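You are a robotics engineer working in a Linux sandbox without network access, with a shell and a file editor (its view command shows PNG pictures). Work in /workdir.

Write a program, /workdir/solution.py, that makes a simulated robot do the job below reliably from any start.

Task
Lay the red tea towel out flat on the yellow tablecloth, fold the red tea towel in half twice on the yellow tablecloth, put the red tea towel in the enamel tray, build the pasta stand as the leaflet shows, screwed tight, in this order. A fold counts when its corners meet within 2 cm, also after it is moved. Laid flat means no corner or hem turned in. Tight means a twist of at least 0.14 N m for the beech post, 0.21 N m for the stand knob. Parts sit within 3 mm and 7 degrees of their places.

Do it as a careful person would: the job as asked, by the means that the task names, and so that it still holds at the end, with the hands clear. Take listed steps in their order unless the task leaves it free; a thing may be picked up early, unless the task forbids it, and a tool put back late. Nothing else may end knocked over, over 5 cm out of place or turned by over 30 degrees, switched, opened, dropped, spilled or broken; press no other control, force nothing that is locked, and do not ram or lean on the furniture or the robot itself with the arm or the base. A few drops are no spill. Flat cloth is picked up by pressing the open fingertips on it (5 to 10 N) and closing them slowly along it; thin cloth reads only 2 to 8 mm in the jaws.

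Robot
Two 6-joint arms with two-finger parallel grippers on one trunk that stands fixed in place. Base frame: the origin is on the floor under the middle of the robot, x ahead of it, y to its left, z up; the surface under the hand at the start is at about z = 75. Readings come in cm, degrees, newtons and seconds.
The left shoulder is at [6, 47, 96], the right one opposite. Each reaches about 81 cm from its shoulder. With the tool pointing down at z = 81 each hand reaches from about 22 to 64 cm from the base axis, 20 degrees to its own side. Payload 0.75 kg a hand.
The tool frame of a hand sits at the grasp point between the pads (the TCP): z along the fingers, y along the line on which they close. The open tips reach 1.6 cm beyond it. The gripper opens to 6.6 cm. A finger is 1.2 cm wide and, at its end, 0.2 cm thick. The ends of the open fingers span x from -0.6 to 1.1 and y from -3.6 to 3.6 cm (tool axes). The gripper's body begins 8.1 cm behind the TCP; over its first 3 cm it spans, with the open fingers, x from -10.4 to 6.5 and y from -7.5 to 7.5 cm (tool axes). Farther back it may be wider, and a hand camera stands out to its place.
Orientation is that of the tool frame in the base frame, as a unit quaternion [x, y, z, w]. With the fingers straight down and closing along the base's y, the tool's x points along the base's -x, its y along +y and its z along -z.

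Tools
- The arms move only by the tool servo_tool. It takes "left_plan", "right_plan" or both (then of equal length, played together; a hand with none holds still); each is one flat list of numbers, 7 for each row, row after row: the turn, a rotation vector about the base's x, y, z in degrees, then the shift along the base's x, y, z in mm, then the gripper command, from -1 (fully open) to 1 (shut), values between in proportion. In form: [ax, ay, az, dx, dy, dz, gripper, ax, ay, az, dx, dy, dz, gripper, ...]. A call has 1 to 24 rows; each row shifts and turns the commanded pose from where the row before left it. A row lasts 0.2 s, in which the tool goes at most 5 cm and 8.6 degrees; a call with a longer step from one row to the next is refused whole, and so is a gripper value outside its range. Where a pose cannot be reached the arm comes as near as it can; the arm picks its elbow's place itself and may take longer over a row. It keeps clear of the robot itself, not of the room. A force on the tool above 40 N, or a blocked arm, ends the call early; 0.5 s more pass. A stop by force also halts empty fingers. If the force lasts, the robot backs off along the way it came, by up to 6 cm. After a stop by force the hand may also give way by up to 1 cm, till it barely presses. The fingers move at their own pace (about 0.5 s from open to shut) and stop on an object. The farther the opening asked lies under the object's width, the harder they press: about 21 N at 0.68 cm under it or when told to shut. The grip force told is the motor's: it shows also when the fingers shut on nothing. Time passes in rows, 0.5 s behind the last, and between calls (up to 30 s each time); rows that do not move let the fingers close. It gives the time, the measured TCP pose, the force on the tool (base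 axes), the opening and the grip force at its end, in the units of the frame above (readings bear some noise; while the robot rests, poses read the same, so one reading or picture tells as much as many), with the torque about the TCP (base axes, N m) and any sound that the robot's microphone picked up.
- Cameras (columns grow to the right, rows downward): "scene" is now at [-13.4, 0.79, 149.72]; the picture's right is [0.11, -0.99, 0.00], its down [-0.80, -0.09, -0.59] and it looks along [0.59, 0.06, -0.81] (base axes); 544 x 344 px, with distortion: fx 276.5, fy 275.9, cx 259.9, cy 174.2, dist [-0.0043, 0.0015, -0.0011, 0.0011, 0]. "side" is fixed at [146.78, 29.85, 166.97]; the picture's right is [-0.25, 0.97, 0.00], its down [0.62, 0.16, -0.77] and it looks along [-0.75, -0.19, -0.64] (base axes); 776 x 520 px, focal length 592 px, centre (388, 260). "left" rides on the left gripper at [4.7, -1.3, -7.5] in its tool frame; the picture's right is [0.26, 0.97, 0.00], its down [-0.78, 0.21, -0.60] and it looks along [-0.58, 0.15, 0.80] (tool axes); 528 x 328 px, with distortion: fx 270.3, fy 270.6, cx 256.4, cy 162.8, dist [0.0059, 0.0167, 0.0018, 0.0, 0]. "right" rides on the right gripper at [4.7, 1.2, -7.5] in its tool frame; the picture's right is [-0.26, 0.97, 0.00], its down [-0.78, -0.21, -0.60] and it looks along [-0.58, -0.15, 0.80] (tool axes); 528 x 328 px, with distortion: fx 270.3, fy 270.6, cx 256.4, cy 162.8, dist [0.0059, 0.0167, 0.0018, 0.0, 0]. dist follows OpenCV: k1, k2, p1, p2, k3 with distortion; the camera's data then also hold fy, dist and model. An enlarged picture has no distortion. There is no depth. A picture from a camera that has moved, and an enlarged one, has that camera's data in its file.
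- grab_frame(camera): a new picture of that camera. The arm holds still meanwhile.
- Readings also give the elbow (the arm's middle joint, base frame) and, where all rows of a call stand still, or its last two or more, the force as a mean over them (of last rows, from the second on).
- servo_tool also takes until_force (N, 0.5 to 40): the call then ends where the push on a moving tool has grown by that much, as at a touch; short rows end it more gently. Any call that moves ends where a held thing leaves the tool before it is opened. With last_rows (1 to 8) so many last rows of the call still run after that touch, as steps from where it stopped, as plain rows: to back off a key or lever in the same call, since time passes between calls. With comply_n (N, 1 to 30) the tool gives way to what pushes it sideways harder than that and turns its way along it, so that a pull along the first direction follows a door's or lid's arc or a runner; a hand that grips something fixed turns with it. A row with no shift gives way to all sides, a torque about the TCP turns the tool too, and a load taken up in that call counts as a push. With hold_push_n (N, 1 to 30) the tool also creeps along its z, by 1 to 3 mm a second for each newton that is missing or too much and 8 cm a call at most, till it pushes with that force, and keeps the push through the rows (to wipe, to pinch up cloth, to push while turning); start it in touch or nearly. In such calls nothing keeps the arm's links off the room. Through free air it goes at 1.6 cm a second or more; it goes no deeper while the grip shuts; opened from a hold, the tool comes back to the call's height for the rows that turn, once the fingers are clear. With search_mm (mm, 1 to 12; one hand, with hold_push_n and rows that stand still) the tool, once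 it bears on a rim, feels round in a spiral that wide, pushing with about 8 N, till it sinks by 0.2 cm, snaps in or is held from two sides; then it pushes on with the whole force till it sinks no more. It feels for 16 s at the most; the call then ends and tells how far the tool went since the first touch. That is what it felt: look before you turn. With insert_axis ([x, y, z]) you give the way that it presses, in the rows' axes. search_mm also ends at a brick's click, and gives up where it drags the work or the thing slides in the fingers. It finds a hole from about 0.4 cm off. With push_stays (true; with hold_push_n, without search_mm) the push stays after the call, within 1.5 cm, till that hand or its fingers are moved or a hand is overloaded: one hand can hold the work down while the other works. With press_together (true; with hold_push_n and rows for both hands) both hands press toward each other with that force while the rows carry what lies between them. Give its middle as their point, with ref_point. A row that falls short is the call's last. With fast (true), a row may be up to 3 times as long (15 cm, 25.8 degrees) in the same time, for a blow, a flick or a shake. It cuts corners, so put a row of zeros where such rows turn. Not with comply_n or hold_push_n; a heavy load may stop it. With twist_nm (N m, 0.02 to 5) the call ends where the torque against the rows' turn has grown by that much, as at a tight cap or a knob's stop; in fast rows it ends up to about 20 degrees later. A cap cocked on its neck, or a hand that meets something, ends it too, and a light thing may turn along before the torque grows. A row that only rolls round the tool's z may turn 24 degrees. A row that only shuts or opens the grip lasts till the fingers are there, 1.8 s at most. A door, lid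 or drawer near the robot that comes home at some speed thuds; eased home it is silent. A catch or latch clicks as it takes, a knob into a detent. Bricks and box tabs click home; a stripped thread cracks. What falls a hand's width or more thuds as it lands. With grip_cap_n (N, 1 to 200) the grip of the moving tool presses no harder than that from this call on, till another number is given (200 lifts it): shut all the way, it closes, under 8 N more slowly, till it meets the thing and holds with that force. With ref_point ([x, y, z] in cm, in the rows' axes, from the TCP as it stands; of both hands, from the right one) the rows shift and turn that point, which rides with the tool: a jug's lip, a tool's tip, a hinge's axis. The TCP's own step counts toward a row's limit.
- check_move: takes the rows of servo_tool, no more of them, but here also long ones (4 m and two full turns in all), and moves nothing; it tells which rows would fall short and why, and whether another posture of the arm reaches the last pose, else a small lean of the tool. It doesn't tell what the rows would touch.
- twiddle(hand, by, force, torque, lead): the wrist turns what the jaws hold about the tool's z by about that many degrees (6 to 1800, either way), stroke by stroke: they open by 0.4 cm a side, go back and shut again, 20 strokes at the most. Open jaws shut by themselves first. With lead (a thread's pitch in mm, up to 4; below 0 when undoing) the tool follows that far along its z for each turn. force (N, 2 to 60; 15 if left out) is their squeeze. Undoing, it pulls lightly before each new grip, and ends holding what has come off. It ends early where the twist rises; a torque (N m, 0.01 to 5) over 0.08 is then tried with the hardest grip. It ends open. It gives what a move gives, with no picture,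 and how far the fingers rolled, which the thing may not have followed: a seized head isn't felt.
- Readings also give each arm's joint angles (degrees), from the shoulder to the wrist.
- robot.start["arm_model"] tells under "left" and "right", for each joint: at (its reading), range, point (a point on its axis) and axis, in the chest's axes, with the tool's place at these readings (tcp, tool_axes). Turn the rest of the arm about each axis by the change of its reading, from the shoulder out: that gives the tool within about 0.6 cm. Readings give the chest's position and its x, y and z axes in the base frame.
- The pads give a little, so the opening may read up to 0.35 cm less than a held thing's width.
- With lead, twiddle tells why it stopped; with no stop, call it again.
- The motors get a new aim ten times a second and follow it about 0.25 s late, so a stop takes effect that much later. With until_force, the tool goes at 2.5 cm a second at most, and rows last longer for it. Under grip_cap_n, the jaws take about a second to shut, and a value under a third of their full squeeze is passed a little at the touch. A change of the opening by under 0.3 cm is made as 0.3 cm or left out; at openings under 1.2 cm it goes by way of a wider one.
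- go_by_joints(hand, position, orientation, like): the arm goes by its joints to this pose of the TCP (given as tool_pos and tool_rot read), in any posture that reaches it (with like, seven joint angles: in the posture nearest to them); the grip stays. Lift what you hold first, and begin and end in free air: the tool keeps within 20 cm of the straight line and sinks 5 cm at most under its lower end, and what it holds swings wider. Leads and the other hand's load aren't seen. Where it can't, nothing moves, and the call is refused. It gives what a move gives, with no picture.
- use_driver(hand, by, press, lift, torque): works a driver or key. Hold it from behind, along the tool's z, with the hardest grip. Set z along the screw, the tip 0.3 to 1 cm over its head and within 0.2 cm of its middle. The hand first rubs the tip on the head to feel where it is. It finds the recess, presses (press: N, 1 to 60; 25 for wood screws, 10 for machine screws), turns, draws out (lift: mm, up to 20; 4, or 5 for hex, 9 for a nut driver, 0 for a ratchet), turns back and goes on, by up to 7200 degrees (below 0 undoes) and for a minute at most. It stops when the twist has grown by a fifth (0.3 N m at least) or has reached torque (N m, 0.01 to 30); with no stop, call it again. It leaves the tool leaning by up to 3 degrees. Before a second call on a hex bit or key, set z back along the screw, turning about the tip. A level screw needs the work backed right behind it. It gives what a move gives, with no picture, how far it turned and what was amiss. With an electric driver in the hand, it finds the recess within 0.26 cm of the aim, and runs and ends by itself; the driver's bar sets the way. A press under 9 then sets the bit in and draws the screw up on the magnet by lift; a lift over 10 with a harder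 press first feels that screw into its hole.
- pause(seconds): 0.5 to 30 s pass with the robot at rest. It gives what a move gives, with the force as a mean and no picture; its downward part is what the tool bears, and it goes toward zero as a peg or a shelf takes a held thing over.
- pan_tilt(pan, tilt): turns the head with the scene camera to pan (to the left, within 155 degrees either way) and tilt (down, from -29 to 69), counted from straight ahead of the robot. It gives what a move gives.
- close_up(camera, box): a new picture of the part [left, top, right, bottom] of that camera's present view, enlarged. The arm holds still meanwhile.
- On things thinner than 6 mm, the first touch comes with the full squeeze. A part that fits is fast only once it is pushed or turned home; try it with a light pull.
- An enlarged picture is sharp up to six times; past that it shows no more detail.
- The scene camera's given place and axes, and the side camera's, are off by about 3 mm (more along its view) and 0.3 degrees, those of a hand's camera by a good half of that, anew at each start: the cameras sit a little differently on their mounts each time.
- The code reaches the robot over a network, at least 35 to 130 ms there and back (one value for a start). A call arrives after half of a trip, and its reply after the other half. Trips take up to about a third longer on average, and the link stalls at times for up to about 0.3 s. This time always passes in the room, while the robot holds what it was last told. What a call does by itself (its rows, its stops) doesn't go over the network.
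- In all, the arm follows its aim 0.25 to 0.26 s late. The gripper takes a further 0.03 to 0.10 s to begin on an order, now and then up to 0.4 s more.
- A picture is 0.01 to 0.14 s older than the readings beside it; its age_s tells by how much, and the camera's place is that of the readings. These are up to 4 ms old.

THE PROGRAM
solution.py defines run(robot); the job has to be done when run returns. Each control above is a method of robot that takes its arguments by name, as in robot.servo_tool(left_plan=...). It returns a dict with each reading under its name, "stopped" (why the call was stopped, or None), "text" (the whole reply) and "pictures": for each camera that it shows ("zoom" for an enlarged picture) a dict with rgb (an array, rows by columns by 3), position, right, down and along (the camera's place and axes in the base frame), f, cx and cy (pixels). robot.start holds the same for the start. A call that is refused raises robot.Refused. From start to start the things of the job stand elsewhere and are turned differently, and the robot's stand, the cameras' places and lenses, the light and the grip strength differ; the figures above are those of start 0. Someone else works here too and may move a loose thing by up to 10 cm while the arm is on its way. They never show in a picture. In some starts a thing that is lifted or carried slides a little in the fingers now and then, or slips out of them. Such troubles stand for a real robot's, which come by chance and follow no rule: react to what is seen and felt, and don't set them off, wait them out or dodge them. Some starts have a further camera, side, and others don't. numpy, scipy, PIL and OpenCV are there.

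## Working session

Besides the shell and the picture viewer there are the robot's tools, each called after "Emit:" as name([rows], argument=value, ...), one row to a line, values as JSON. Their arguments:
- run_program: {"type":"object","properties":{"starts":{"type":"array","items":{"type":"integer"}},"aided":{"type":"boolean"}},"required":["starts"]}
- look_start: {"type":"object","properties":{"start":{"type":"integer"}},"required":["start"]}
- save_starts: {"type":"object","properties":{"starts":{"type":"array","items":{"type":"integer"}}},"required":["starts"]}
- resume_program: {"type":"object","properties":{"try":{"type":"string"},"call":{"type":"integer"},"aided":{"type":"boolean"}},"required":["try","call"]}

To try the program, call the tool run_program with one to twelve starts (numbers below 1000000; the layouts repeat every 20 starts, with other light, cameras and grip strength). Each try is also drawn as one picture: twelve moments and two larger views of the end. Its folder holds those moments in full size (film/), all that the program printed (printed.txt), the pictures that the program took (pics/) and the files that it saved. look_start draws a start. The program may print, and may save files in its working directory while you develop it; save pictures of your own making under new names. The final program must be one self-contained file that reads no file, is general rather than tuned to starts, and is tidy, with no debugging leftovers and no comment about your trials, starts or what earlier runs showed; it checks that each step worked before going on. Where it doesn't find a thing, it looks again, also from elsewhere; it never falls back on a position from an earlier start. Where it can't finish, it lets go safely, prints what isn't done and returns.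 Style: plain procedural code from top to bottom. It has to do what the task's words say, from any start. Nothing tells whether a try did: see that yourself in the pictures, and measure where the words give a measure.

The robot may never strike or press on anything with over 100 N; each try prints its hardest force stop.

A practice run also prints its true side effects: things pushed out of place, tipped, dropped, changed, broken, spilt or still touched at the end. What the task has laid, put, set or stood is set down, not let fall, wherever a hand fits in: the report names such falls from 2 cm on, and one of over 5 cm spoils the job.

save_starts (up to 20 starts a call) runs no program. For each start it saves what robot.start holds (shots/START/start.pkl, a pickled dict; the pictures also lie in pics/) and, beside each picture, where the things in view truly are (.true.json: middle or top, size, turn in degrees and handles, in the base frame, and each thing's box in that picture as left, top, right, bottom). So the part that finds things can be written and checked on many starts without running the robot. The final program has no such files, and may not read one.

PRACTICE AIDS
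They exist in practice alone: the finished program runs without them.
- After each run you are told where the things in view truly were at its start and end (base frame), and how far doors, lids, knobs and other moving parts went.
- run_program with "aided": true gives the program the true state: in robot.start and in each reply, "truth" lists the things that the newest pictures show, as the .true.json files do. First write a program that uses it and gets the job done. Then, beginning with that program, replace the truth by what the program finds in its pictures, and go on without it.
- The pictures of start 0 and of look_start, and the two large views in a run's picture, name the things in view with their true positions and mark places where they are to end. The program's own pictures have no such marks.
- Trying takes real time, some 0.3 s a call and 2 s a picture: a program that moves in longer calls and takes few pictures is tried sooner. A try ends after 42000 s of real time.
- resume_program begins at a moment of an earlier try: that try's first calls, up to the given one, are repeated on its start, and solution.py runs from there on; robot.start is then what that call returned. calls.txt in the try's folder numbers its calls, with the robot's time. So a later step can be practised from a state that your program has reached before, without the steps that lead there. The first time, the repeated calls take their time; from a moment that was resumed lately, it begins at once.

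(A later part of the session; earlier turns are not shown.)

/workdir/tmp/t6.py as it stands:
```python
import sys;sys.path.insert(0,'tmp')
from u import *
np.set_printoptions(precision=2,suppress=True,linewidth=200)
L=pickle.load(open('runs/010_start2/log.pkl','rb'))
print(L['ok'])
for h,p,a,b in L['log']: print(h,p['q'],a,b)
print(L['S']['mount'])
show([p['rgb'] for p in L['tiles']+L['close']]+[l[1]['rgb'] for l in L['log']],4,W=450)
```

```bash
cd /workdir && cat src/stand.py | sed -n 1,340p
```

```text
# ---------------------------------------------------------------- handling the parts

WIDTH = dict(foot=0.8, post=2.2, hub=2 * FACE, washer=2.6, knob=3.0, rod=1.0)  # between the fingers
BOARD = 0.9  # the height of the board on which the kit is laid out


def find(name):
    """Searches the table for a part that is not where it was, from several head positions."""
    kind = kind_of(name)
    park(*(hand for hand in HANDS if not holds(hand) or S["held"][hand][0] != "stand"), height=TABLE + 31 * bool(S["built"]))
    for pan, tilt in ((None, None), (-15, 58), (25, 58), (0, 40)):
        if pan is not None:
            point_head(pan, tilt)
        others, pics = [pose for other, pose in S["parts"].items() if kind_of(other) == kind], table_views()
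        in_hub = [(on_level(pics[0], project(pics[0], socket(hole)[0] + 6 * hanging(hole)[:, 2]), TABLE + USUAL[kind]), hanging(hole)) for hole in S["filled"]]
        found = search(pics, kind, 1, others + in_hub) or search(pics, kind, 1, in_hub)
        if found:
            break
    if pan is not None:
        point_head(*HEAD)
    need(found, f"the {kind} is not found")
    S["parts"] = {other: pose for other, pose in S["parts"].items() if kind_of(other) != kind or not overlap(kind, pose, found[0])}
    S["parts"][name] = found[0]
    S["strays"].add(name)


def spot(hand, name):
    """Corrects the place of a part by a picture of the hand's camera, and tells whether it is there.

    Of a part that has strayed only the scene camera's line of sight is known: it may lie on the board or beside it.
    """
    kind, (p, R), eye = kind_of(name), S["parts"][name], S["lens"]["scene"]["eye"]
    pic, lowest = look(hand, extent(kind, p, R), 3), TABLE + WIDTH[kind] / 2 * (kind in LYING)
    levels = {p[2], lowest, lowest + BOARD} if name in S["strays"] else {p[2]}
    fits, covers = [], known_shapes(name)
    for off in (0.4 * np.sqrt(k) * heading(137.5 * k) for k in range(13)):
        for start in (eye + (p - eye) * (z - eye[2]) / (p[2] - eye[2]) for z in levels):
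            for turn in (0, 15, -15) if kind == "hub" else (0,):
                seen, axes, share = refine([pic], kind, start + off, rot(turn * UP) @ R, 0.8 - 0.5 * bool(off.any()), covers=covers)
                fits.append((share - 0.15 * norm(seen - start), share, seen, axes))
        _, share, seen, axes = max(fits, key=lambda f: f[0])
        if share > CLEAR[kind] + 0.1:
            break
    log('spot', name, seen, seen - p, rotvec(axes @ R.T), share)
    S["parts"][name] = seen, axes
    S["strays"].discard(name)
    return share > 0.8 * CLEAR[kind]


def take(hand, name, grasp, opening, within=0.1, height=11):
    """Picks a part up; grasp gives the tool's pose for the part's."""
    if name not in S["parts"]:
        find(name)
    p, R = grasp(*S["parts"][name])
    back = unit(UP * (kind_of(name) == "rod") - 2 * R[:, 2])  # the rods lie so near the robot that the hand has to come more steeply
    travel({hand: (drawn_in(hand, p + 7 * back, R), R)}, TABLE + height, opening=OPEN)
    there = spot(hand, name)
    at, turned = S["parts"].pop(name)
    need(there, f"the {kind_of(name)} is not where it was")
    p, R = grasp(at, turned)
    move(hand, p + 3 * back, R, opening=opening)
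    settle(hand, p + 3 * back, R, 0.25, tries=2)
    if not move(hand, p, R, step=1.2)["stopped"]:
        settle(hand, p, R, within, tries=3)
        here, axes = pose(hand)
        S["held"][hand] = name, R.T @ (at - p) + axes.T @ (p - here) * (1, 0, 1), R.T @ turned
        grip(hand, 0)
        log('take', name, axes.T @ (here - p), rotvec(axes @ R.T), S["force"][hand], S["opening"][hand])
    if not holds(hand):
        release(hand)
        raise Failed(f"the fingers miss the {kind_of(name)}")


def holds(hand):
    """Whether the fingers are as far apart as the part that they should hold."""
    name = S["held"].get(hand, [""])[0]
    return bool(name) and abs(S["opening"][hand] - WIDTH.get(kind_of(name), WIDTH["knob"]) + 0.15) < 0.35


def held_pose(hand):
    (p, R), (_, at, turned) = pose(hand), S["held"][hand]
    return p + R @ at, R @ turned


def holding_at(hand, p, R):
    """The tool pose that brings the held part to p, turned as the tool is at R."""
    return p - R @ S["held"][hand][1], R


def release(hand, by=1.6):
    """Opens the fingers and draws them back."""
    S["held"].pop(hand, None)
    grip(hand, min(max(S["opening"][hand] + by, 2.5), OPEN))
    shift(hand, -5 * pose(hand)[1][:, 2], step=1.5, rest=0)


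def set_down(hand, p, R):
    """Lowers the held part till it stands at p, and lets go."""
    name, goal = S["held"][hand][0], holding_at(hand, p, R)[0]
    reach({hand: (goal + 0.9 * UP, R)}, 0.3, 1.5)
    for _ in range(6):
        before = pose(hand)[0][2]
        shift(hand, min(goal[2] - before, -0.3) * UP, step=0.5)
        log('  down', pose(hand)[0] - goal, S["force"][hand])
        if pose(hand)[0][2] < goal[2] + 0.06 or before - 0.08 < pose(hand)[0][2] < goal[2] + 0.35:
            break
    here, turned = held_pose(hand)
    S["parts"][name] = at_height(here, p[2]), turn_onto(turned[:, 2], UP) @ turned
    release(hand)


def lay_down(p, R, length):
    """The right hand lays its long part down, ending at that pose; an arc round the part's far end levels it however it hangs in the fingers."""
    name, way = S["held"]["right"][0], unit(at_height(-R[:, 0], 0))
    arc = [(p + length * (1 - heading(a)[0]) * way + (0.3 + length * heading(a)[1]) * UP, rot(-a / 4 * R[:, 1]) @ R) for a in range(80, -1, -20)]
    travel({"right": arc[0]})
    carry({"right": arc[1:]}, 1.5)
    release("right")
    find(name)


def outward(hand, p):
    return bearing(p - shoulder(hand))


def leaning(hand, point, R, toward, spare=2.0, grip_point=ORIGIN):
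    """The tool pose with grip_point (tool axes) at point, leaning from R toward a heading as far as the reach asks."""
    for lean in range(0, 80, 2):
        axes = rot(lean * heading(toward - 90)) @ R
        if norm(point - axes @ (grip_point + 20 * UP) - shoulder(hand)) < REACH - spare:
            break
    return point - axes @ grip_point, axes


def fit_held(hand, pics, loose, swings=(0,)):
    """Corrects how the part lies in the hand by pictures of it; it may have slid, or swung round the closing line by one of swings."""
    name, (p, R), (here, axes) = S["held"][hand][0], held_pose(hand), pose(hand)
    shapes, covers, pivot, best = SHAPES[kind_of(name)], known_shapes(), here + 0.8 * axes[:, 2], (p, R, 0.0)
    for reach, swing in ((reach, swing) for reach in (0.7, 1.8) for swing in swings):
        turn = rot(swing * axes[:, 1])
        found = fit(pics, shapes, pivot + turn @ (p - pivot), turn @ R, loose, reach, covers, axes)[:3]
        best = max(best, found, key=lambda f: f[2] - 0.05 * norm(f[0] - p))
        if best[2] > CLEAR[kind_of(name)] + 0.08 * (reach < 1 and swing != swings[-1]):
            break
    seen, R, share, _ = fit(pics, shapes, *best[:2], loose, 0.3, covers, axes)
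    log('held', name, seen - foot(), 'by', axes.T @ (seen - p), 'at', axes.T @ (seen - here), 'axis', axes.T @ R[:, 2], 'tilt', angle(R[:, 2], UP), share)
    if share > 0.65 * CLEAR[kind_of(name)]:
        S["held"][hand] = name, axes.T @ (seen - here), axes.T @ R
    return share > 0.65 * CLEAR[kind_of(name)]


def see_held(hand, cameras, loose, swings):
    """Looks how the part lies in the hand, and tells whether it is seen there."""
    points = extent(kind_of(S["held"][hand][0]), *held_pose(hand))
    return holds(hand) and fit_held(hand, [look(camera, points, 1.5 + 0.2 * max(swings)) for camera in cameras], loose, swings)


def line_up(hand, p, axis, within=0.06):
    """Brings the held part to p, and its axis along axis."""
    R, at = turn_onto(held_pose(hand)[1][:, 2], axis) @ pose(hand)[1], S["held"][hand][1]
    if norm(p - R @ at - pose(hand)[0]) > 0.5:
        move(hand, p - R @ at, R, step=1.2)
    return settle(hand, p - R @ at, R, within, at, along=axis)


def roll(hand, by, step=23.5, **options):
    """Turns the tool about its own axis by the last joint alone; tells how far it went, and whether it was stopped."""
    n, before = min(int(abs(by) / step) + 1, 24), S["q"][hand][5]
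    rows = row((ORIGIN, LEVEL), (ORIGIN, rot(S["aim"][hand][:, 2] * by / n)), S["grip"][hand]) * n
    reply = call("servo_tool", **{hand + "_plan": rows}, **options)
    log('  roll', by, before - S["q"][hand][5], reply[hand + "_moment"], S["force"][hand], pose(hand)[0], rotvec(turn_onto(pose(hand)[1][:, 2], -UP)), S["opening"][hand])
    return before - S["q"][hand][5], bool(reply["stopped"])


def wind_to(hand, joint):
    """Rolls the free hand till its last joint has that angle."""
    go_to(hand, np.r_[S["q"][hand][:5], joint])


# ---------------------------------------------------------------- seeing the stand

ENTRY = dict(post=3.4, hub=24.35, washer=25.9, knob=25.9)  # the height over the table at which a part meets what it goes on
SEAT = dict(post=2.2, hub=22.2, washer=24.4, knob=24.8)  # and the height at which it ends
TIGHT = dict(post=0.14, knob=0.21)  # N m
THREAD = 0.55  # how much higher a threaded part stands before it is turned
HOLES = SEAT["hub"] + 1.1
ROD, SOCKET, DROOP = 7.25, 1.63, 1.7  # half the length of a rod, how deep it goes into the hub, and how far it then hangs
SLANT = 43  # how far the fingers lean that hold a rod


def foot():
    return S["parts"]["foot"][0]


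def stand_yaw():
    return bearing(S["parts"]["foot"][1][:, 0])


def place_stand(p, yaw):
    S["parts"]["foot"] = at_height(p, TABLE), rot(yaw * UP)


def fit_stand(pic, height, covers=(), turns=(0,), reach=0.8):
    """Where a picture shows the stand, judged at that height, its yaw, and the share of its outline found; the hub may have turned by one of turns."""
    (p, R), best = S["parts"]["foot"], None
    shapes = placed(shapes_of("foot"), -height * UP, LEVEL)
    for turn in turns:
        found = fit([pic], shapes, p + height * UP, rot(turn * UP) @ R, (0.6, 0.6, 0.2, 0.5, 0.5, 4), reach, covers)[:3]
        best = max(best or found, found, key=lambda f: f[2])
        if best[2] > 0.75:
            break
    log('   stand', pic.get('hand'), best[0] - height * UP - p, bearing(best[1][:, 0]), angle(best[1][:, 2], UP), best[2])
    return best[0] - height * UP, bearing(best[1][:, 0]), best[2]


def need_stand(seen):
    """If the stand is not seen at its place, looks for its foot round about, and has the step begin again."""
    if not seen:
        for p, _ in search([look("scene", foot(), 22)], "foot"):
            place_stand(on_level(S["lens"]["scene"], project(S["lens"]["scene"], p), TABLE), stand_yaw())
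        raise Failed("the stand is not where it was")


def spot_stand(height):
    """Corrects the place of the stand's top, which has that height, by the scene camera and then by the left hand's."""
    seen = False
    for camera, turns, reach in (("scene", (0, -9, 9, -18, 18), 1.8), ("left", (0,), 0.4)):
        p, yaw, share = fit_stand(look(camera, [foot() + 2 * UP, foot() + (height - 3) * UP], 7), height, (), turns, reach)
        if share > 0.5:
            place_stand(p, yaw)
            seen = True
    need_stand(seen)


def gauge(hand, cameras, point, margin, loose):
    """Corrects where the held part is believed to be, relative to the stand, by pictures that show both round point."""
    kind, pics = kind_of(S["held"][hand][0]), []
    for camera in cameras:
        pic = look(camera, point, margin)
        p, yaw, share = fit_stand(pic, point[2] - TABLE, placed(SHAPES[kind], *held_pose(hand)))
        if share > 0.45:
            place_stand(foot() if pics else p, yaw)
            pics.append(dict(pic, eye=pic["eye"] + foot() - p))
    swings = (0, 5, -5, 11, -11, 18, -18) if kind in LYING else (0,)
    need_stand(pics)
    need(holds(hand) and len(pics) > 1 and fit_held(hand, pics, loose, swings), f"the {kind} is not seen at the stand")


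def socket(hole):
    """The mouth of one of the hub's eight holes, and the way into it."""
    out = heading(stand_yaw() + 45 * hole)
    return foot() + HOLES * UP + FACE * out, -out


def hanging(hole):
    """The axes of a rod in its hole; its own axis points outward."""
    return lying(stand_yaw() + 45 * hole) @ rot((0, DROOP, 0))


def note_rods():
    """Lets the rods that are in the hub count as things that hide others."""
    p, R = S["parts"]["foot"]
    rods = [drum(socket(hole)[0], socket(hole)[0] + 13 * hanging(hole)[:, 2], 0.75, (0, 0), False) for hole in S["filled"]]
    S["built"] = [s for s in S["built"] if s["circles"] or s["lines"]] + placed(rods, -R.T @ p, R.T)


def turn_by_rods(pic):
    """Corrects how the stand is turned by where the picture shows the rods that are in its hub."""
    covers, yaws, shown = [s for s in placed(shapes_of("foot"), *S["parts"]["foot"]) if s["circles"] or s["lines"]], np.arange(0, 360, 1.5), []
    for yaw in yaws:
        ends = foot() + HOLES * UP + np.outer((FACE + 3, FACE + 12), (lying(yaw) @ rot((0, DROOP, 0)))[:, 2])
        _, pixels, normals = edges(pic, [drum(*ends, 0.5, (0, 0))], covers)
        aside = np.linspace(-0.7, 0.7, 15)[:, None] * pic["f"] / norm(ends[0] - pic["eye"])
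        shown.append(edge_strength(pic, pixels[:, None] + aside * normals[0], normals[:, None])[0].mean(0).max() if len(pixels) > 12 else 0.3)
    score = sum(np.roll(shown, -30 * hole) * (1 if hole in S["filled"] else -0.5) for hole in range(8))
    log('   by rods', stand_yaw(), yaws[np.argmax(score - abs(wrap(yaws - stand_yaw())) / 400)], score.max(), np.median(score))
    place_stand(foot(), yaws[np.argmax(score - abs(wrap(yaws - stand_yaw())) / 400)])


def see_rods(turned=False):
    """For each hole, how clearly the scene camera shows a rod in it, from -1 to 1, and how far that rod stands out beyond its place."""
    pic = look("scene", foot() + HOLES * UP, 17)
    p, yaw, share = fit_stand(pic, HOLES, reach=1.5, turns=(0, -9, 9, -18, 18))
    need_stand(share > 0.45)
    if turned and len(S["filled"]) > 2:
        place_stand(p, yaw)
        turn_by_rods(pic)
        p, yaw, _ = fit_stand(pic, HOLES, reach=0.5)
    place_stand(p, yaw)
    pic["eye"] = pic["eye"] + foot() - p
    covers = [s for s in placed(shapes_of("foot"), *S["parts"]["foot"]) if s["circles"] or s["lines"]]

    def shown(mouth, axis, low, high, rims=(0, 0)):
        _, pixels, normals = edges(pic, [drum(mouth + low * axis, mouth + high * axis, 0.5, rims)], covers, 2)
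        return edge_strength(pic, pixels[:, None], normals[:, None])[0].mean() if len(pixels) > 5 else 0.3

    clear, out, end = np.zeros(8), np.zeros(8), 2 * ROD - SOCKET + 0.15
    for hole in range(8):
        mouth, R = socket(hole)[0], hanging(hole)
        mouth, R, share, _ = fit([pic], stack((0.3, end - 0.5, 0.5, (0, 0))), mouth, R, (0.04, 0.04, 0, 1, 1, 0), 0.25, covers, R)
        clear[hole] = np.clip(4 * share - 2, -1, 1) * (share > 0)
        out[hole] = max(np.arange(-0.6, 1.7, 0.05), key=lambda d: shown(mouth, R[:, 2], end + d - 1, end + d - 0.15, (0, 1))
                        - shown(mouth, R[:, 2], end + d + 0.15, end + d + 1))
    log('   see_rods', clear, out)
    return clear, out


# ---------------------------------------------------------------- building the stand

def building_site():
    """A bare place on the tablecloth where the left hand can work straight down and the right hand reaches the hub."""
    bare = table_map(look("scene", box_corners((22, 66), (0, 45), (TABLE,))), TABLE)["bare"].astype(np.uint8)
    room = cv2.distanceTransform(cv2.morphologyEx(bare, cv2.MORPH_CLOSE, disc(0.6)), cv2.DIST_L2, 5) * CELL
    points = places(np.dstack(np.indices(room.shape)))
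    cost = np.linalg.norm(points - at_height(shoulder("left") + vec(36, -27, 0), TABLE), axis=-1) + 8 * np.maximum(8.7 - room, 0)
    need(cost.min() < 7, "there is no room to build where both hands reach")
    return points[np.unravel_index(np.argmin(cost), cost.shape)]


def move_foot(site):
    """Lifts the foot by its stud to the building site; the arm rises only as it draws the load nearer."""
    take("left", "foot", lambda p, R: leaning("left", p + 2.35 * UP, tool(outward("left", p)), outward("left", p), 4.5, FINGERTIP), 3)
    (p, R), toward = pose("left"), unit(at_height(site - pose("left")[0], 0))
    turned = rot(wrap(outward("left", site) - outward("left", p)) * UP) @ R
    path = [(p + 1.6 * UP + 0.3 * toward, R), (p + 3 * UP + 3 * toward, R), holding_at("left", site + 3.6 * UP, turned)]
    need(carry({"left": path}, 1.3, 0.3), "the foot has slipped")
    hs('moved')
    set_down("left", site, turned)
    p, yaw, share = fit_stand(look("scene", extent("foot", foot(), LEVEL), 3), 2, reach=2)
    if share < 0.45 or apart(p, site) > 3:
        del S["parts"]["foot"]
        raise Failed("the foot is not at its place")
    place_stand(p, 0)


def fetch_post():
    """The right hand picks the post up by its lower half and passes its top to the left hand."""
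    if not holds("right"):
```

```bash
cd /workdir && cat src/stand.py | sed -n 340,670p; cat src/main.py src/t6.py
```

```text
    if not holds("right"):
        take("right", "post", lambda p, R: leaning("right", p + 7.5 * R[:, 2], tool(bearing(R[:, 2])), bearing(R[:, 2]) + 90, 1.5, 0.5 * UP), 3.7)
        S["cradle"] = pose("right")
        rise(["right"], TABLE + 12, 2.5)
    meeting = shoulder("right") + vec(30, 50, -3)
    way = outward("right", meeting)
    travel({"right": (meeting, tool(way, 45))}, TABLE + 16, 3.5)
    if not see_held("right", ["scene"], (0.5, 0.1, 0.2, 0.5, 3, 0.5), (0, 4, -4, 8, -8, 12, 16, 20)) and holds("right"):
        lay_down(*S["cradle"], 16.5)
    need(holds("right"), "the post has slipped in the fingers")

    def top(back):
        p, R = held_pose("right")
        return p + (18.9 + back) * R[:, 2], turn_onto(UP, R[:, 2]) @ tool(way - 90)

    travel({"left": top(9)}, TABLE + 30, opening=OPEN)
    need(see_held("right", ["left", "scene"], (0.4, 0.4, 0.4, 2, 3, 2), (0, -3, 3)), "the post is not seen in the right hand")
    move("left", *top(3), opening=4.5)
    settle("left", *top(3), 0.25, tries=2)
    move("left", *top(0), step=1.2)
    settle("left", *top(0), 0.08)
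    (p, R), (here, axes) = held_pose("right"), pose("left")
    S["held"]["left"] = "post", axes.T @ (p - here), axes.T @ R
    grip("left", 0)
    if not holds("left"):
        release("left", 3)
        park("left", height=TABLE + 40)
        raise Failed("the left hand misses the post")
    release("right", 2.5)
    shift("right", -4 * heading(way), rest=0)


def pass_on(name, height, opening):
    """The right hand brings a small part to the place where the left can take it straight from above."""
    place = S["handy"]
    lean = angle(leaning("right", place + height * UP, tool(0), outward("right", place), 2.0, FINGERTIP)[1][:, 2], -UP)

    def grasp(p, R=None):
        return leaning("right", p + height * UP, tool(outward("right", p), lean), outward("right", p), 1.0, FINGERTIP)

    if not holds("right"):
        take("right", name, grasp, opening)
    R = rot(wrap(outward("right", place) - outward("right", pose("right")[0])) * UP) @ pose("right")[1]
    travel({"right": holding_at("right", place + 3 * UP, R)}, TABLE + 9, 3.5)
    set_down("right", place, R)


def fetch(name):
    """The left hand takes a small part from above."""
    height, opening = dict(hub=(0.4, OPEN), washer=(0.1, 4), knob=(1.45, 4.5))[name]

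    def grasp(p, R):
        yaw = outward("left", p) + 40
        yaw += wrap(bearing(R[:, 0]) - yaw, 45) * (name == "hub")
        return leaning("left", p + (height - 0.15 * (name == "washer")) * UP, tool(yaw), outward("left", p), 1.0, vec(0.2, 0, TIP))

    if name not in S["parts"] and not holds("right"):
        find(name)
    if holds("right") or apart(S["parts"][name][0], shoulder("left")) > 60:
        pass_on(name, height, opening)
    park("right")
    travel({"left": (drawn_in("left", at_height(S["parts"][name][0], TABLE + 30), tool(0)), tool(0))}, TABLE + 31)
    take("left", name, grasp, opening)


def put_on(name):
    """The left hand lowers its part onto the stand's axis, while the right hand's camera watches from the side."""
    entry, rest = ENTRY[name], SEAT[name] + THREAD * (name in ("post", "knob"))
    loose = (0.3, 0.3, 0.3, *dict(post=(1, 1, 0), hub=(0.3, 1, 4)).get(name, ORIGIN))
    way, upright = outward("right", foot()), turn_onto(S["held"]["left"][2][:, 2], -UP)

    def seen():
        gauge("left", ("scene", "right", "left")[:2 if name == "hub" else 3], foot() + entry * UP, dict(post=7, hub=5).get(name, 4), loose)
        p, R = held_pose("left")
        return apart(p, foot()), p[2] - TABLE, angle(R[:, 2], UP)

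    over = holding_at("left", foot() + (entry + 1.8) * UP, tool(40) @ upright)
    travel({"left": over}, over[0][2] + 2, 3.5)
    height, lean = (entry + 4, 30) if name == "post" else (entry + 1, 45)
    travel({"right": leaning("right", foot() + height * UP - 16 * heading(way), tool(way, lean), way)}, TABLE + 12, opening=OPEN)
    off, height, tilt = seen()
    for _ in range(5):
        for _ in range(4):
            line_up("left", foot() + (entry + 0.3) * UP, UP)
            off, height, tilt = seen()
            if off < 0.07 and tilt < 1.2:
                break
        shift("left", (max(entry - 0.6, rest - 0.1) - height) * UP, step=0.3)
        hs('down')
        off, height, tilt = seen()
        tp(name)
        if height < entry - 0.3 and off < 0.25 and tilt < 4:
            if height > rest + 0.1:
                shift("left", (rest - 0.1 - height) * UP, step=0.4)
                hs('home')
            return
        shift("left", (entry + 0.6 - height) * UP, step=0.5)
    raise Failed(f"the {name} does not go on")


def seated(name):
    """Whether the scene camera shows a part on the stand at the height at which it belongs."""
    p = foot() + SEAT[name] * UP
    pic = look("scene", p + np.outer((-2, 3 + 20 * (name == "post")), UP), 4 + 4 * (name == "post"))
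    pic["eye"] = pic["eye"] + foot() - fit_stand(pic, SEAT[name], placed(SHAPES[name], p, S["parts"]["foot"][1]), reach=1.2)[0]
    fits = [fit([pic], SHAPES[name], p + up * UP, S["parts"]["foot"][1], (0.04, 0.04, 0.4, 0.3, 0.3, 4), 0.2, known_shapes()) for up in (0, 0.5, 1)]
    at, _, found, _ = max(fits, key=lambda f: f[2])
    log('seated', name, at - p, found)
    return at[2] - p[2] < 0.3 and found > 0.5 * CLEAR[name]


def mount(name):
    """Brings a part and puts it on the stand."""
    if not holds("left"):
        fetch_post() if name == "post" else fetch(name)
    put_on(name)
    if name == "hub":
        place_stand(foot(), bearing(held_pose("left")[1][:, 0]))
    if name in ("hub", "washer"):
        release("left")
        need(seated(name), f"the {name} is not seated")
    else:
        park("right")
    S["built"] = S["built"] + placed(SHAPES[name], SEAT[name] * UP, LEVEL)


def regrip(name, height, joint):
    """The left hand lets go of the stand's top, rolls till its last joint has that angle, and takes hold again, upright and leaning on it."""
    grip("left", WIDTH[name] + 1.6)
    wind_to("left", joint)
    for _ in range(2):
        spot_stand(height)
        R = turn_onto(pose("left")[1][:, 2], -UP) @ pose("left")[1]
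        settle("left", foot() + height * UP - 0.12 * R[:, 0], R, 0.12, tries=4, along=0.8 * UP)
        bias("left", 2 * heading(outward("left", foot())) - 4 * UP)
        if grip("left", 0) > WIDTH[name] - 0.5:
            S["held"]["left"] = "stand", ORIGIN, LEVEL
            return
        release("left", 4)
    raise Failed(f"the fingers miss the {name}")


def screw(name, height, push):
    """Turns a part down its thread till it is snug; then presses the foot down and turns on slowly till the twist is well over what is asked."""
    snug, spare = False, 0.08
    for _ in range(18):
        regrip(name, height, 0 if snug else 160)
        if not snug:
            snug = roll("left", 320, twist_nm=0.09)[1]
            continue
        call("servo_tool", left_plan=still([0] * 5), hold_push_n=push, push_stays=True)
        hs('pressed')
        tight = roll("left", 36, 1.5, twist_nm=TIGHT[name] * (1.1 + 3.5 * spare), hold_push_n=push)[1]
        text2(S["reply"])
        pushed("left", -UP)
        tp(name)
        if tight:
            return
        snug, spare = False, spare / 2
    raise Failed(f"the {name} does not get tight")


def present(hole):
    """The left hand lifts the stand by its knob and turns it till the hole faces the right arm; it keeps hold, its camera beside that hole."""
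    way = outward("right", S["site"])
    for _ in range(5):
        by = min(wrap(way - bearing(socket(hole)[1]) - 168) + 168, 280)
        joint = wrap(S["q"]["left"][5] + way + 55 - bearing(-pose("left")[1][:, 0]) - 90) + 90
        regrip("knob", SEAT["knob"] + 3.0, min(joint, 168) - by * (by > 12))
        p, back = pose("left")[0], S["site"] - foot()
        back *= 4 / max(norm(back), 4)
        if by > 12 or norm(back) > 2.5:
            bias("left", 9 * UP)
            follow(lines({"left": [(p + 1.2 * UP + share * back, pose("left")[1]) for share in (0.2, 1)]}, 0.9), free=False)
            hs('lifted')
            place_stand(foot() + back, stand_yaw() - roll("left", -by * (by > 12), 15, twist_nm=0.12)[0])
            move("left", p + back - 0.1 * UP, step=0.4, free=False)
            bias("left", -4 * UP)
            hs('lowered')
        clear = see_rods(True)[0]
        steps = max(range(-3, 5), key=lambda k: clear[(np.array(S["filled"], int) + k) % 8].sum() - 0.4 * abs(k))
        place_stand(foot(), stand_yaw() + 45 * steps)
        if abs(wrap(way - bearing(socket(hole)[1]))) < 13 and holds("left"):
            return
    raise Failed("the stand does not turn")


def rod_tip(mouth, inward):
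    """How far the tip of the held rod is past the mouth, and how far beside its axis."""
    p, R = held_pose("right")
    off = p + ROD * R[:, 2] - mouth
    return off @ inward, off - (off @ inward) * inward


def aim_rod(tip, axis, **options):
    """Moves the held rod's tip to a point, and turns the rod along axis."""
    R = turn_onto(held_pose("right")[1][:, 2], axis) @ pose("right")[1]
    move("right", *holding_at("right", tip - ROD * axis, R), **options)


def feed_rod(mouth, inward):
    """Steers the rod into the hole in short steps, so that no joint has to turn back, and tells whether it went in."""
    side, knob = np.cross(UP, inward), pose("left")[0]
    for _ in range(16):
        (depth, off), axis = rod_tip(mouth, inward), held_pose("right")[1][:, 2]
        yielded = (pose("left")[0] - knob) @ inward
        log('  feed', depth, off @ side, off[2], angle(axis, inward), S["force"]["right"] @ inward, yielded)
        if yielded > 0.1 or depth > SOCKET + 0.4 or -0.45 < depth < -0.1 and norm(off) > 0.22 or not holds("right"):
            break
        kept, step = off * (depth > -0.1), 0.7 if 0.3 < depth < SOCKET - 0.6 else 0.35
        by_wrist = rot(2.3 * ((kept - off) @ side) * UP) @ axis  # the wrist steers more finely than the shoulder
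        aim_rod(mouth + (depth + step) * inward + kept, inward if depth < -1.4 and angle(by_wrist, inward) > 1 else by_wrist, step=0.8, rest=0)
    return depth - yielded > SOCKET - 0.7


def rod_grasp(p, R, lean=SLANT, back=3.5):
    """The tool pose that holds a lying rod that far behind its middle."""
    axes, low = tool(bearing(R[:, 2]), lean), p[2] < TABLE + USUAL["rod"] - 0.3
    return p - back * R[:, 2] - axes @ (vec(0.35 + lean / 170, 0, 1.25) if low else vec(0.3, 0, 0.9)), axes


def take_rod(name):
    """The right hand takes a rod by its back end with slanted fingers; a stray one in whatever way keeps the hand clear of the robot and the stand."""
    p, R = S["parts"][name]
    back = np.random.uniform(1.5, 3.5) if name in S["strays"] else np.clip(p[0] - shoulder("right")[0] - 26.7, 2.2, 3.5)
    yaw = wrap(bearing(R[:, 2]) - outward("right", p), 180) + outward("right", p)
    for lean, turn in ((lean, turn) for lean in (SLANT, 20, 0) for turn in (0, 180)):
        at, axes = rod_grasp(p, lying(yaw + turn), lean, back)
        body = at + axes @ vec(6, 0, -9)
        if name not in S["strays"] or body[0] > shoulder("right")[0] + 15 and apart(at - 15 * axes[:, 2], foot()) > 19 and posture("right", at, axes) is not None:
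            S["parts"][name] = p, lying(yaw + turn)
            return take("right", name, lambda p, R: rod_grasp(p, R, lean, back), 2.8, 0.15)
    raise Failed("a rod lies out of reach")


def fetch_rod(hole):
    """The right hand brings the rod that lies nearest to the stand before a hole; one that sits badly in the fingers is laid down again."""
    present(hole)
    if not holds("right"):
        rods = [name for name in S["parts"] if kind_of(name) == "rod"]
        name = min(rods, key=lambda name: (name not in S["strays"], apart(S["parts"][name][0], foot())), default="rod")
        if name not in S["parts"]:
            find(name)
        take_rod(name)
    mouth, inward = socket(hole)
    travel({"right": (mouth - (ROD + 8.4) * inward + 0.9 * UP, tool(bearing(inward), SLANT))}, TABLE + 16, 4)
    seen = see_held("right", ["scene"], (0.4, 0.1, 0.3, 0.5, 4, 0.5), (0, 8, -8, 16, -16))
    if holds("right") and not (seen and angle(held_pose("right")[1][:, 2], inward) < 16):
        shift("right", -8 * inward - 10 * UP, rest=0)
        lay_down(*rod_grasp(S["spare"] + 0.5 * UP, lying(outward("right", S["spare"])), 35), 11)
    need(holds("right"), "a rod has slipped in the fingers")


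def push_rod_home(hole, out):
    """The right hand's shut fingertips push in a rod that stands out by that much."""
    (mouth, inward), axis = socket(hole), hanging(hole)[:, 2]
    R = tool(bearing(inward), SLANT)
    end = mouth + (2 * ROD - SOCKET) * axis - R @ vec(0, 0, TIP)
    move("right", end + (out + 4) * axis, R, opening=0)
    for gap in np.linspace(out + 1.6, -0.2, 5):
        move("right", end + gap * axis, R, step=0.8, rest=0)
    shift("right", 4 * UP - 5 * inward, step=2, rest=0)


def insert_rod(hole):
    """The right hand slides a rod into a hole of the hub, which the left hand holds."""
    fetch_rod(hole)
    mouth, inward = socket(hole)
    try:
        for gap in (3.4, 1.9):
            aim_rod(mouth - gap * inward, inward, step=1.2)
            gauge("right", ("scene", "left"), mouth - 3 * inward, 7, (0.3, 0.3, 0.3, 1.5, 1.5, 1.5))
            mouth, inward = socket(hole)
        need(feed_rod(mouth, inward), "a rod does not go into the hub")
    except Failed:
        for by, step in ((-3 * inward, 1), (-14 * inward + 3 * UP, 3)):
            shift("right", by, step=step, rest=0)
        raise
    del S["held"]["right"]
    grip("right", 2.0)
    grip("right", 3.5)
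    shift("right", 4.5 * UP - 7 * inward, step=2, rest=0)
    for _ in range(3):
        clear, out = (values[hole] for values in see_rods())
        tp('rod')
        need(clear > 0, "a rod has not stayed in the hub")
        if out < 0.2:
            break
        push_rod_home(hole, out)
    S["filled"].append(hole)
    note_rods()


def build_stand():
    for name in {"foot", "hub"} - set(S["parts"]):
        find(name)
    S["spare"], S["handy"] = foot(), S["parts"]["hub"][0]  # places on the board that come free
    park()
    S["site"] = building_site()
    attempt(move_foot, S["site"])
    checkpoint('foot')
    attempt(mount, "post", tries=4)
    checkpoint('post')
    attempt(screw, "post", SEAT["post"] + 19.0, 5)
    checkpoint('tight')
    release("left")
    for name in ("hub", "washer", "knob"):
        attempt(mount, name, tries=4)
        checkpoint(name)
    attempt(screw, "knob", SEAT["knob"] + 3.25, 10)
    checkpoint('screwed')
    insert_rods()


def insert_rods():
    if not S["filled"]:
        spot_stand(HOLES)
        last = outward("right", S["site"]) + 190
        place_stand(foot(), last - (last - stand_yaw()) % 45)
    for hole in (0, 6, 4, 2, 1, 7, 5, 3):
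        if hole not in S["filled"]:
            attempt(insert_rod, hole, tries=6)
            checkpoint('rod%d' % hole)
    release("left")
    park(height=TABLE + 31)
    clear, out = see_rods()
    tp('rod')
    need(clear.min() > -0.5, "a rod is missing")


# ---------------------------------------------------------------- the job

def get_ready():
    """Finds the stand's parts, and learns from looking at them where each arm truly is."""
    mount_cameras(S["robot"].start)
    survey()
    for hand in HANDS:
        calibrate(hand, VIEWS[hand])
        log(hand, S['errors'][hand])
        park(hand)
    checkpoint('cal')


def give_up():
    """Sets down what the hands hold, and takes them clear."""
    for hand in HANDS:
        try:
            if S["grip"][hand] < S["opening"][hand] - 0.08 and tips(hand)[2] > TABLE + 2 and S["held"].get(hand, [""])[0] != "stand":
                shift(hand, (TABLE + 2 - tips(hand)[2]) * UP, until_force=12)
            let_go(hand, width=OPEN)
            park(hand, height=min(pose(hand)[0][2] + 6, TABLE + 40))
        except Failed as problem:
            print(f"The {hand} hand stays where it is: {problem}.")


def run(robot):
    setup(robot)
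    steps = {get_ready: "finding the things", tidy_towel: "laying the towel flat, folding it twice and putting it in the tray", build_stand: "building the pasta stand"}
    for step, what in list(steps.items()):
        try:
            step()
            del steps[step]
        except Failed as problem:
            log('FAILED', problem); checkpoint('failed')
            print(f"Gave up {what}, because {problem}.")
            give_up()
        if get_ready in steps:
            break
    print(f"Not done: {'; '.join(steps.values())}." if steps else "The folded towel is in the tray and the pasta stand is built.")
LIMIT = 4300
K = START % 20
_attempt = attempt
def attempt(step, *a, tries=3):
    if step is fold_and_stow:
        try: step(); log('PASS ok')
        except (Failed, TimeoutError) as e: log('PASS failed', e)
        errs('PASS'); let_down(); sz('end', vec(*truth('tea towel')['centre']), 11)
        return
    return _attempt(step, *a, tries=5 if step is lay_flat else tries)
_see_layers = see_layers
def see_layers(corner, inward, beside, fold):
    c, short, over = r = _see_layers(corner, inward, beside, fold)
    t = tc(); t = t[np.sort(np.argsort(np.linalg.norm(t - c, axis=1))[:2 * fold])]
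    if fold == 1: t = t[np.argsort(t[:, 2])]
    log('OVERLAP %d short %4.1f over %4.1f' % (fold, short, over), 'in', ((t - c) @ inward).round(1), 'side', ((t - c) @ beside).round(1), 'z', (t - c)[:, 2].round(1), 'W%.1f' % max(norm(a - b) for a in t for b in t))
    return r
_even_up = even_up
def even_up(*a):
    log('EVEN', a, _even_up(*a)); return True
```

```bash
cd /workdir && cat tmp/ov.py; cat tmp/st.py; grep -n "def errs" -A22 src/x.py src/dev.py | head -50; python3 tmp/ov.py 156
```

```text
import sys,glob,re,os
for run in sys.argv[1:]:
  for d in sorted(glob.glob(f'runs/{run}_*')):
    if not os.path.exists(d+'/log.txt'): continue
    L=[]; 
    for l in open(d+'/log.txt'):
        if 'PASS' in l: break
        L.append(l)
    t=''.join(L)
    def last(seg,which=-1):
        m=re.findall(r'OVERLAP 2 short\s*(\S+) over\s*(\S+) in \[([^]]*)\] side \[([^]]*)\] z \[([^]]*)\] (W\S+)',seg)
        if not m: return '-'
        m=m[which]; f=lambda s:[float(x) for x in s.split()]
        a,b,z=f(m[2]),f(m[3]),f(m[4])
        return ' '.join('(%4.1f %4.1f %3.1f)'%(a[k]-a[0],b[k]-b[0],z[k]-z[0]) for k in (1,2,3))+' '+m[5]
    a=t.split('checkpoint in')
    if last(a[0])=='-': continue
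    print(d.split('start')[1],last(a[0],0),'|',last(a[0]),'|',last(a[1]) if len(a)>1 else '')
# st.py RUNS : corner offsets by stage in the packet's axes (out = toward the open end, left = toward the open side)
import glob,re,sys,numpy as np
np.set_printoptions(precision=1,suppress=True,linewidth=220,sign=' ',floatmode='fixed')
def C(l,k): return np.array(l.split(k)[1].split('open')[0].replace('|','').split(),float).reshape(4,3)
def seen(l): return np.array(re.findall(r'\(([-\d.]+) ([-\d.]+)\)',l),float)
def U(v): return v[:2]/np.linalg.norm(v[:2])
def W(c): return max(np.linalg.norm(a-b) for a in c for b in c)
def load(runs):
  R={}
  for d in sorted(sum((glob.glob('/workdir/runs/%s*'%a) for a in runs),[])):
    r={};stage=None
    try: L=open(d+'/log.txt').readlines()
    except: continue
    for l in L:
        m=re.search(r'checkpoint (turned|fold2|lined|in)$',l.strip())
        if m: stage=m.group(1)
        if 'VARIANT' in l: r['var']=l.split('VARIANT')[1].strip()
        if 'SWING' in l: r['ex%d'%(1 if stage is None else 2)]=np.array(l.split('excess [')[1].split(']')[0].split(),float)
        if '] seen ' in l:
            c,s=C(l,'] seen '),seen(l)
            if stage=='turned' and 'f1' not in r:
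                u=U(c[3]-c[0]);v=np.array([-u[1],u[0]]);r['f1']=np.array([(c[1]-c[0])[:2]@v,(c[2]-c[3])[:2]@v,-(c[1]-c[0])[:2]@u,(c[2]-c[3])[:2]@u])
            if stage=='lined' and 'f2' not in r or stage=='fold2':
                v=U(s[2]-s[1]);u=np.array([-v[1],v[0]]);e=c-c[0];r['f2' if stage=='lined' else 'f2_']=np.r_[e[1:,:2]@u,e[1:,:2]@v,e[3,2],W(c)]
        if '] tray (' in l: y=np.radians(float(l.split('float64(')[1].split(')')[0])) if 'float64' in l else 0
        for key in ('in','end'):
          if '] %s '%key in l:
            c=C(l,'] %s '%key);v=np.array([np.cos(y),np.sin(y)]);u=np.array([-v[1],v[0]]);e=c-c[0];r[key]=np.r_[e[1:,:2]@u,e[1:,:2]@v,e[3,2],W(c)]
    if 'f2_' in r: r.setdefault('f2',r['f2_'])
    R[d[14:17]+'s'+d.split('start')[1]]=r
  return R
def fm(a): return ' '*43 if a is None else 'o%5.1f%5.1f%5.1f l%5.1f%5.1f%5.1f z%3.1f W%3.1f'%tuple(a)
if __name__=='__main__':
  print(' '*8,'ex1       f1: left c1,c2 out c1,c2  ex2')
  for k,r in load(sys.argv[1:]).items():
    if 'f1' in r: print('%-8s'%k,r.get('var',''),'%4.1f%5.1f'%tuple(r['ex1']),'|%5.1f%5.1f%5.1f%5.1f |'%tuple(r['f1']),'%4.1f%5.1f'%tuple(r.get('ex2',(9,9))),'|',fm(r.get('f2')),'|',fm(r.get('in')),*(['|',fm(r['end'])] if 'end' in r else []))
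src/x.py:11:def errs(name, pairs=((0, 1), (3, 2), (0, 3), (1, 2), (0, 2), (1, 3))):
src/x.py-12-    t = tc(); log('   ERR', name, *[f"{a}{b}:{np.linalg.norm(t[a] - t[b]):.1f}({(t[a] - t[b])[0]:.1f},{(t[a] - t[b])[1]:.1f})" for a, b in pairs])
src/x.py-13-def sv(name):
src/x.py-14-    if not S.get('noside'):
src/x.py-15-        try: dump(f"pic_{S['calls']+1:04d}_{name}_s", call('close_up', camera='side', box=[330, 130, 690, 371])['pictures']['zoom']['rgb'])
src/x.py-16-        except Exception as e: log(e)
src/x.py-17-def hs(name=''):
src/x.py-18-    log('   ', name, *[f"{h} {tips(h).round(1)} t{np.degrees(pose(h)[1][2, 1]):.2f} o{S['opening'][h]} F{S['force'][h].round(1)}" for h in S.get('hs', HANDS)])
src/x.py-19-def fresh(robot):
src/x.py-20-    old = pickle.loads(zlib.decompress(base64.b64decode(STATE)))
src/x.py-21-    setup(robot); mount_cameras(robot.start)
src/x.py-22-    for k in ('errors', 'mount', 'parts'): S[k] = old[k]
src/x.py-23-    follow(lines({'left': [(shoulder('left') + vec(27, 12, 3), tool(20))], 'right': [(shoulder('right') + vec(22, 33, 3), tool(50))]}, 4.5)); point_head(8, 50)
src/x.py-24-def again(robot, calls):
src/x.py-25-    # resume at any call: calibration from the stored state, readings from robot.start
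src/x.py-26-    resume(robot); note(robot.start); S['calls'] = calls
src/x.py-27-    for h in HANDS:
src/x.py-28-        S['slack'][h] = np.zeros(6); S['grip'][h] = 0 if S['opening'][h] < 1.5 else S['opening'][h]
src/x.py-29-def tp(name):
src/x.py-30-    if name == 'rod':
src/x.py-31-        h = truth('hub'); rods = [o for o in S['truth'] if 'rod' in o['name'] and o['centre'][2] > 80]
src/x.py-32-        return h and log('   rods', *[f"{bearing(vec(*o['centre']) - h['centre']):.0f}:{ROD + FACE - apart(o['centre'], h['centre']):.2f}/{o['tilt']}" for o in rods])
src/x.py-33-    for o in S['truth']:
--
src/x.py:42:def errs(name):
src/x.py-43-    t = tc(); d = {(a, b): t[a] - t[b] for a, b in ((0, 1), (3, 2), (0, 3), (1, 2), (0, 2), (1, 3))}
src/x.py-44-    d = {k: v for k, v in d.items() if norm(v) < 12}; w = max([norm(v) for v in d.values()] + [0]); name += " W%.1f" % w; d = {k: v for k, v in d.items() if len(d) < 6 or k[0] == 0}
src/x.py-45-    if d: log('   ERR', name, *[f"{a}{b}:{norm(v):.1f}({v[0]:.1f},{v[1]:.1f},{v[2]:.1f})" for (a, b), v in d.items()])
src/x.py-46-def film(*names):
src/x.py-47-    global tw
src/x.py-48-    tw0 = tw
src/x.py-49-    def tw(name, *a):
src/x.py-50-        tw0(name, *a)
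src/x.py-51-        if name in names: look('scene', box_corners((18, 42), (11, 47), (TABLE - 3, TABLE + 3)))
src/x.py-52-import os
src/x.py-53-try: START = int(os.getcwd().split('start')[-1])
src/x.py-54-except ValueError: START = 0
src/x.py-55-def peek(on):
src/x.py-56-    if on: look('left')
src/x.py-57-def views(corner, yaw):
src/x.py-58-    # the corner stack from two sides
src/x.py-59-    for a in (-50, -110):
src/x.py-60-        R = tool(yaw + a); p = at_height(corner, TABLE + 6.5) + 0.0 * heading(yaw + a)
src/x.py-61-        travel({'left': fingertips('left', p, 5, yaw + a, 0)}, TABLE + 7, opening=OPEN); look('left'); tw('before')
src/x.py-62-_run = run
src/x.py-63-def run(robot):
src/x.py-64-    try: _run(robot)
240 ( 0.5 -0.2 0.1) (-1.2  0.7 -0.1) ( 1.1  0.0 1.9) W3.2 | ( 0.5 -0.1 0.1) (-1.1  0.7 -0.1) (-0.2  0.2 1.5) W1.9 | (-0.3  1.3 0.3) (-1.7  4.1 0.2) (14.2 17.1 0.8) W22.2
242 ( 0.1  0.5 0.0) (-2.4  2.5 -0.1) (-1.8  1.2 0.6) W3.5 | ( 0.1  0.5 0.0) (-2.4  2.6 -0.1) (-1.8  1.2 0.6) W3.5 | (-0.4  0.5 -0.2) (-2.2  3.0 -0.3) (-1.4  1.7 -0.3) W3.8
243 ( 1.7 -0.5 0.3) (-1.3  0.8 1.4) ( 0.9 -0.9 1.0) W3.4 | ( 1.5 -0.7 0.2) (-1.1  0.3 0.0) ( 0.5 -1.1 0.3) W2.8 | ( 1.1 -0.6 -1.4) (-0.1  1.0 1.8) ( 0.2 -1.1 -0.4) W3.8
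244 ( 0.2 -0.2 0.0) (-0.5  0.3 0.3) ( 1.4 -0.7 -0.2) W2.2 | ( 0.1  0.3 0.1) ( 0.6 -3.5 -0.3) ( 2.0 -3.5 0.9) W4.3 | ( 0.4 -2.3 1.2) (-13.0  0.1 0.0) (-10.9 -2.9 0.0) W13.6
246 ( 0.2  0.3 0.5) (-1.1  1.6 1.1) ( 1.1  0.0 2.3) W3.0 | ( 0.3  0.2 0.3) (-1.1  1.5 0.6) ( 0.0  0.1 1.9) W2.2 | ( 0.4  0.5 0.2) (-1.0  1.9 0.5) ( 0.2  0.4 1.1) W2.2
247 ( 0.2  0.1 0.2) (-1.1  1.0 0.1) ( 0.0  0.0 1.0) W1.7 | ( 0.2  0.1 0.2) (-1.1  1.0 0.1) ( 0.0  0.0 1.0) W1.7 | ( 0.0  0.5 0.2) (-0.2  2.1 0.3) ( 0.8  0.3 0.4) W2.1
248 ( 1.3 -0.4 0.2) (-2.8  1.5 0.3) ( 1.0 -0.5 1.7) W4.5 | ( 1.0 -0.3 0.2) (-2.4  1.3 -0.2) (-0.1 -0.5 0.4) W3.8 | ( 1.1 -0.1 0.2) (-0.8  1.8 1.9) ( 0.1 -0.8 0.3) W3.2
249 ( 0.2 -0.1 0.0) (-0.7  0.4 0.2) ( 1.0 -0.3 1.4) W2.2 | ( 0.2 -0.1 0.0) (-0.8  0.4 0.0) ( 0.2  0.0 1.3) W1.7 | ( 0.1  0.4 0.0) (-0.5  0.6 0.1) ( 0.6 -0.1 0.5) W1.4
251 ( 0.2  0.2 0.2) (-0.9  1.4 0.7) ( 0.3  0.2 1.3) W1.8 | ( 0.2  0.1 0.2) (-0.9  1.2 0.2) ( 0.1  0.1 1.6) W2.1 | ( 0.5  0.2 0.2) (-0.4  1.4 0.3) ( 0.0 -0.6 1.1) W2.2
258 ( 0.4  0.1 0.2) (-0.9  1.2 0.7) ( 0.7 -0.3 1.4) W2.3 | ( 0.2  0.1 0.3) ( 0.2 -1.2 0.7) ( 1.6 -2.4 1.2) W3.2 | 
```

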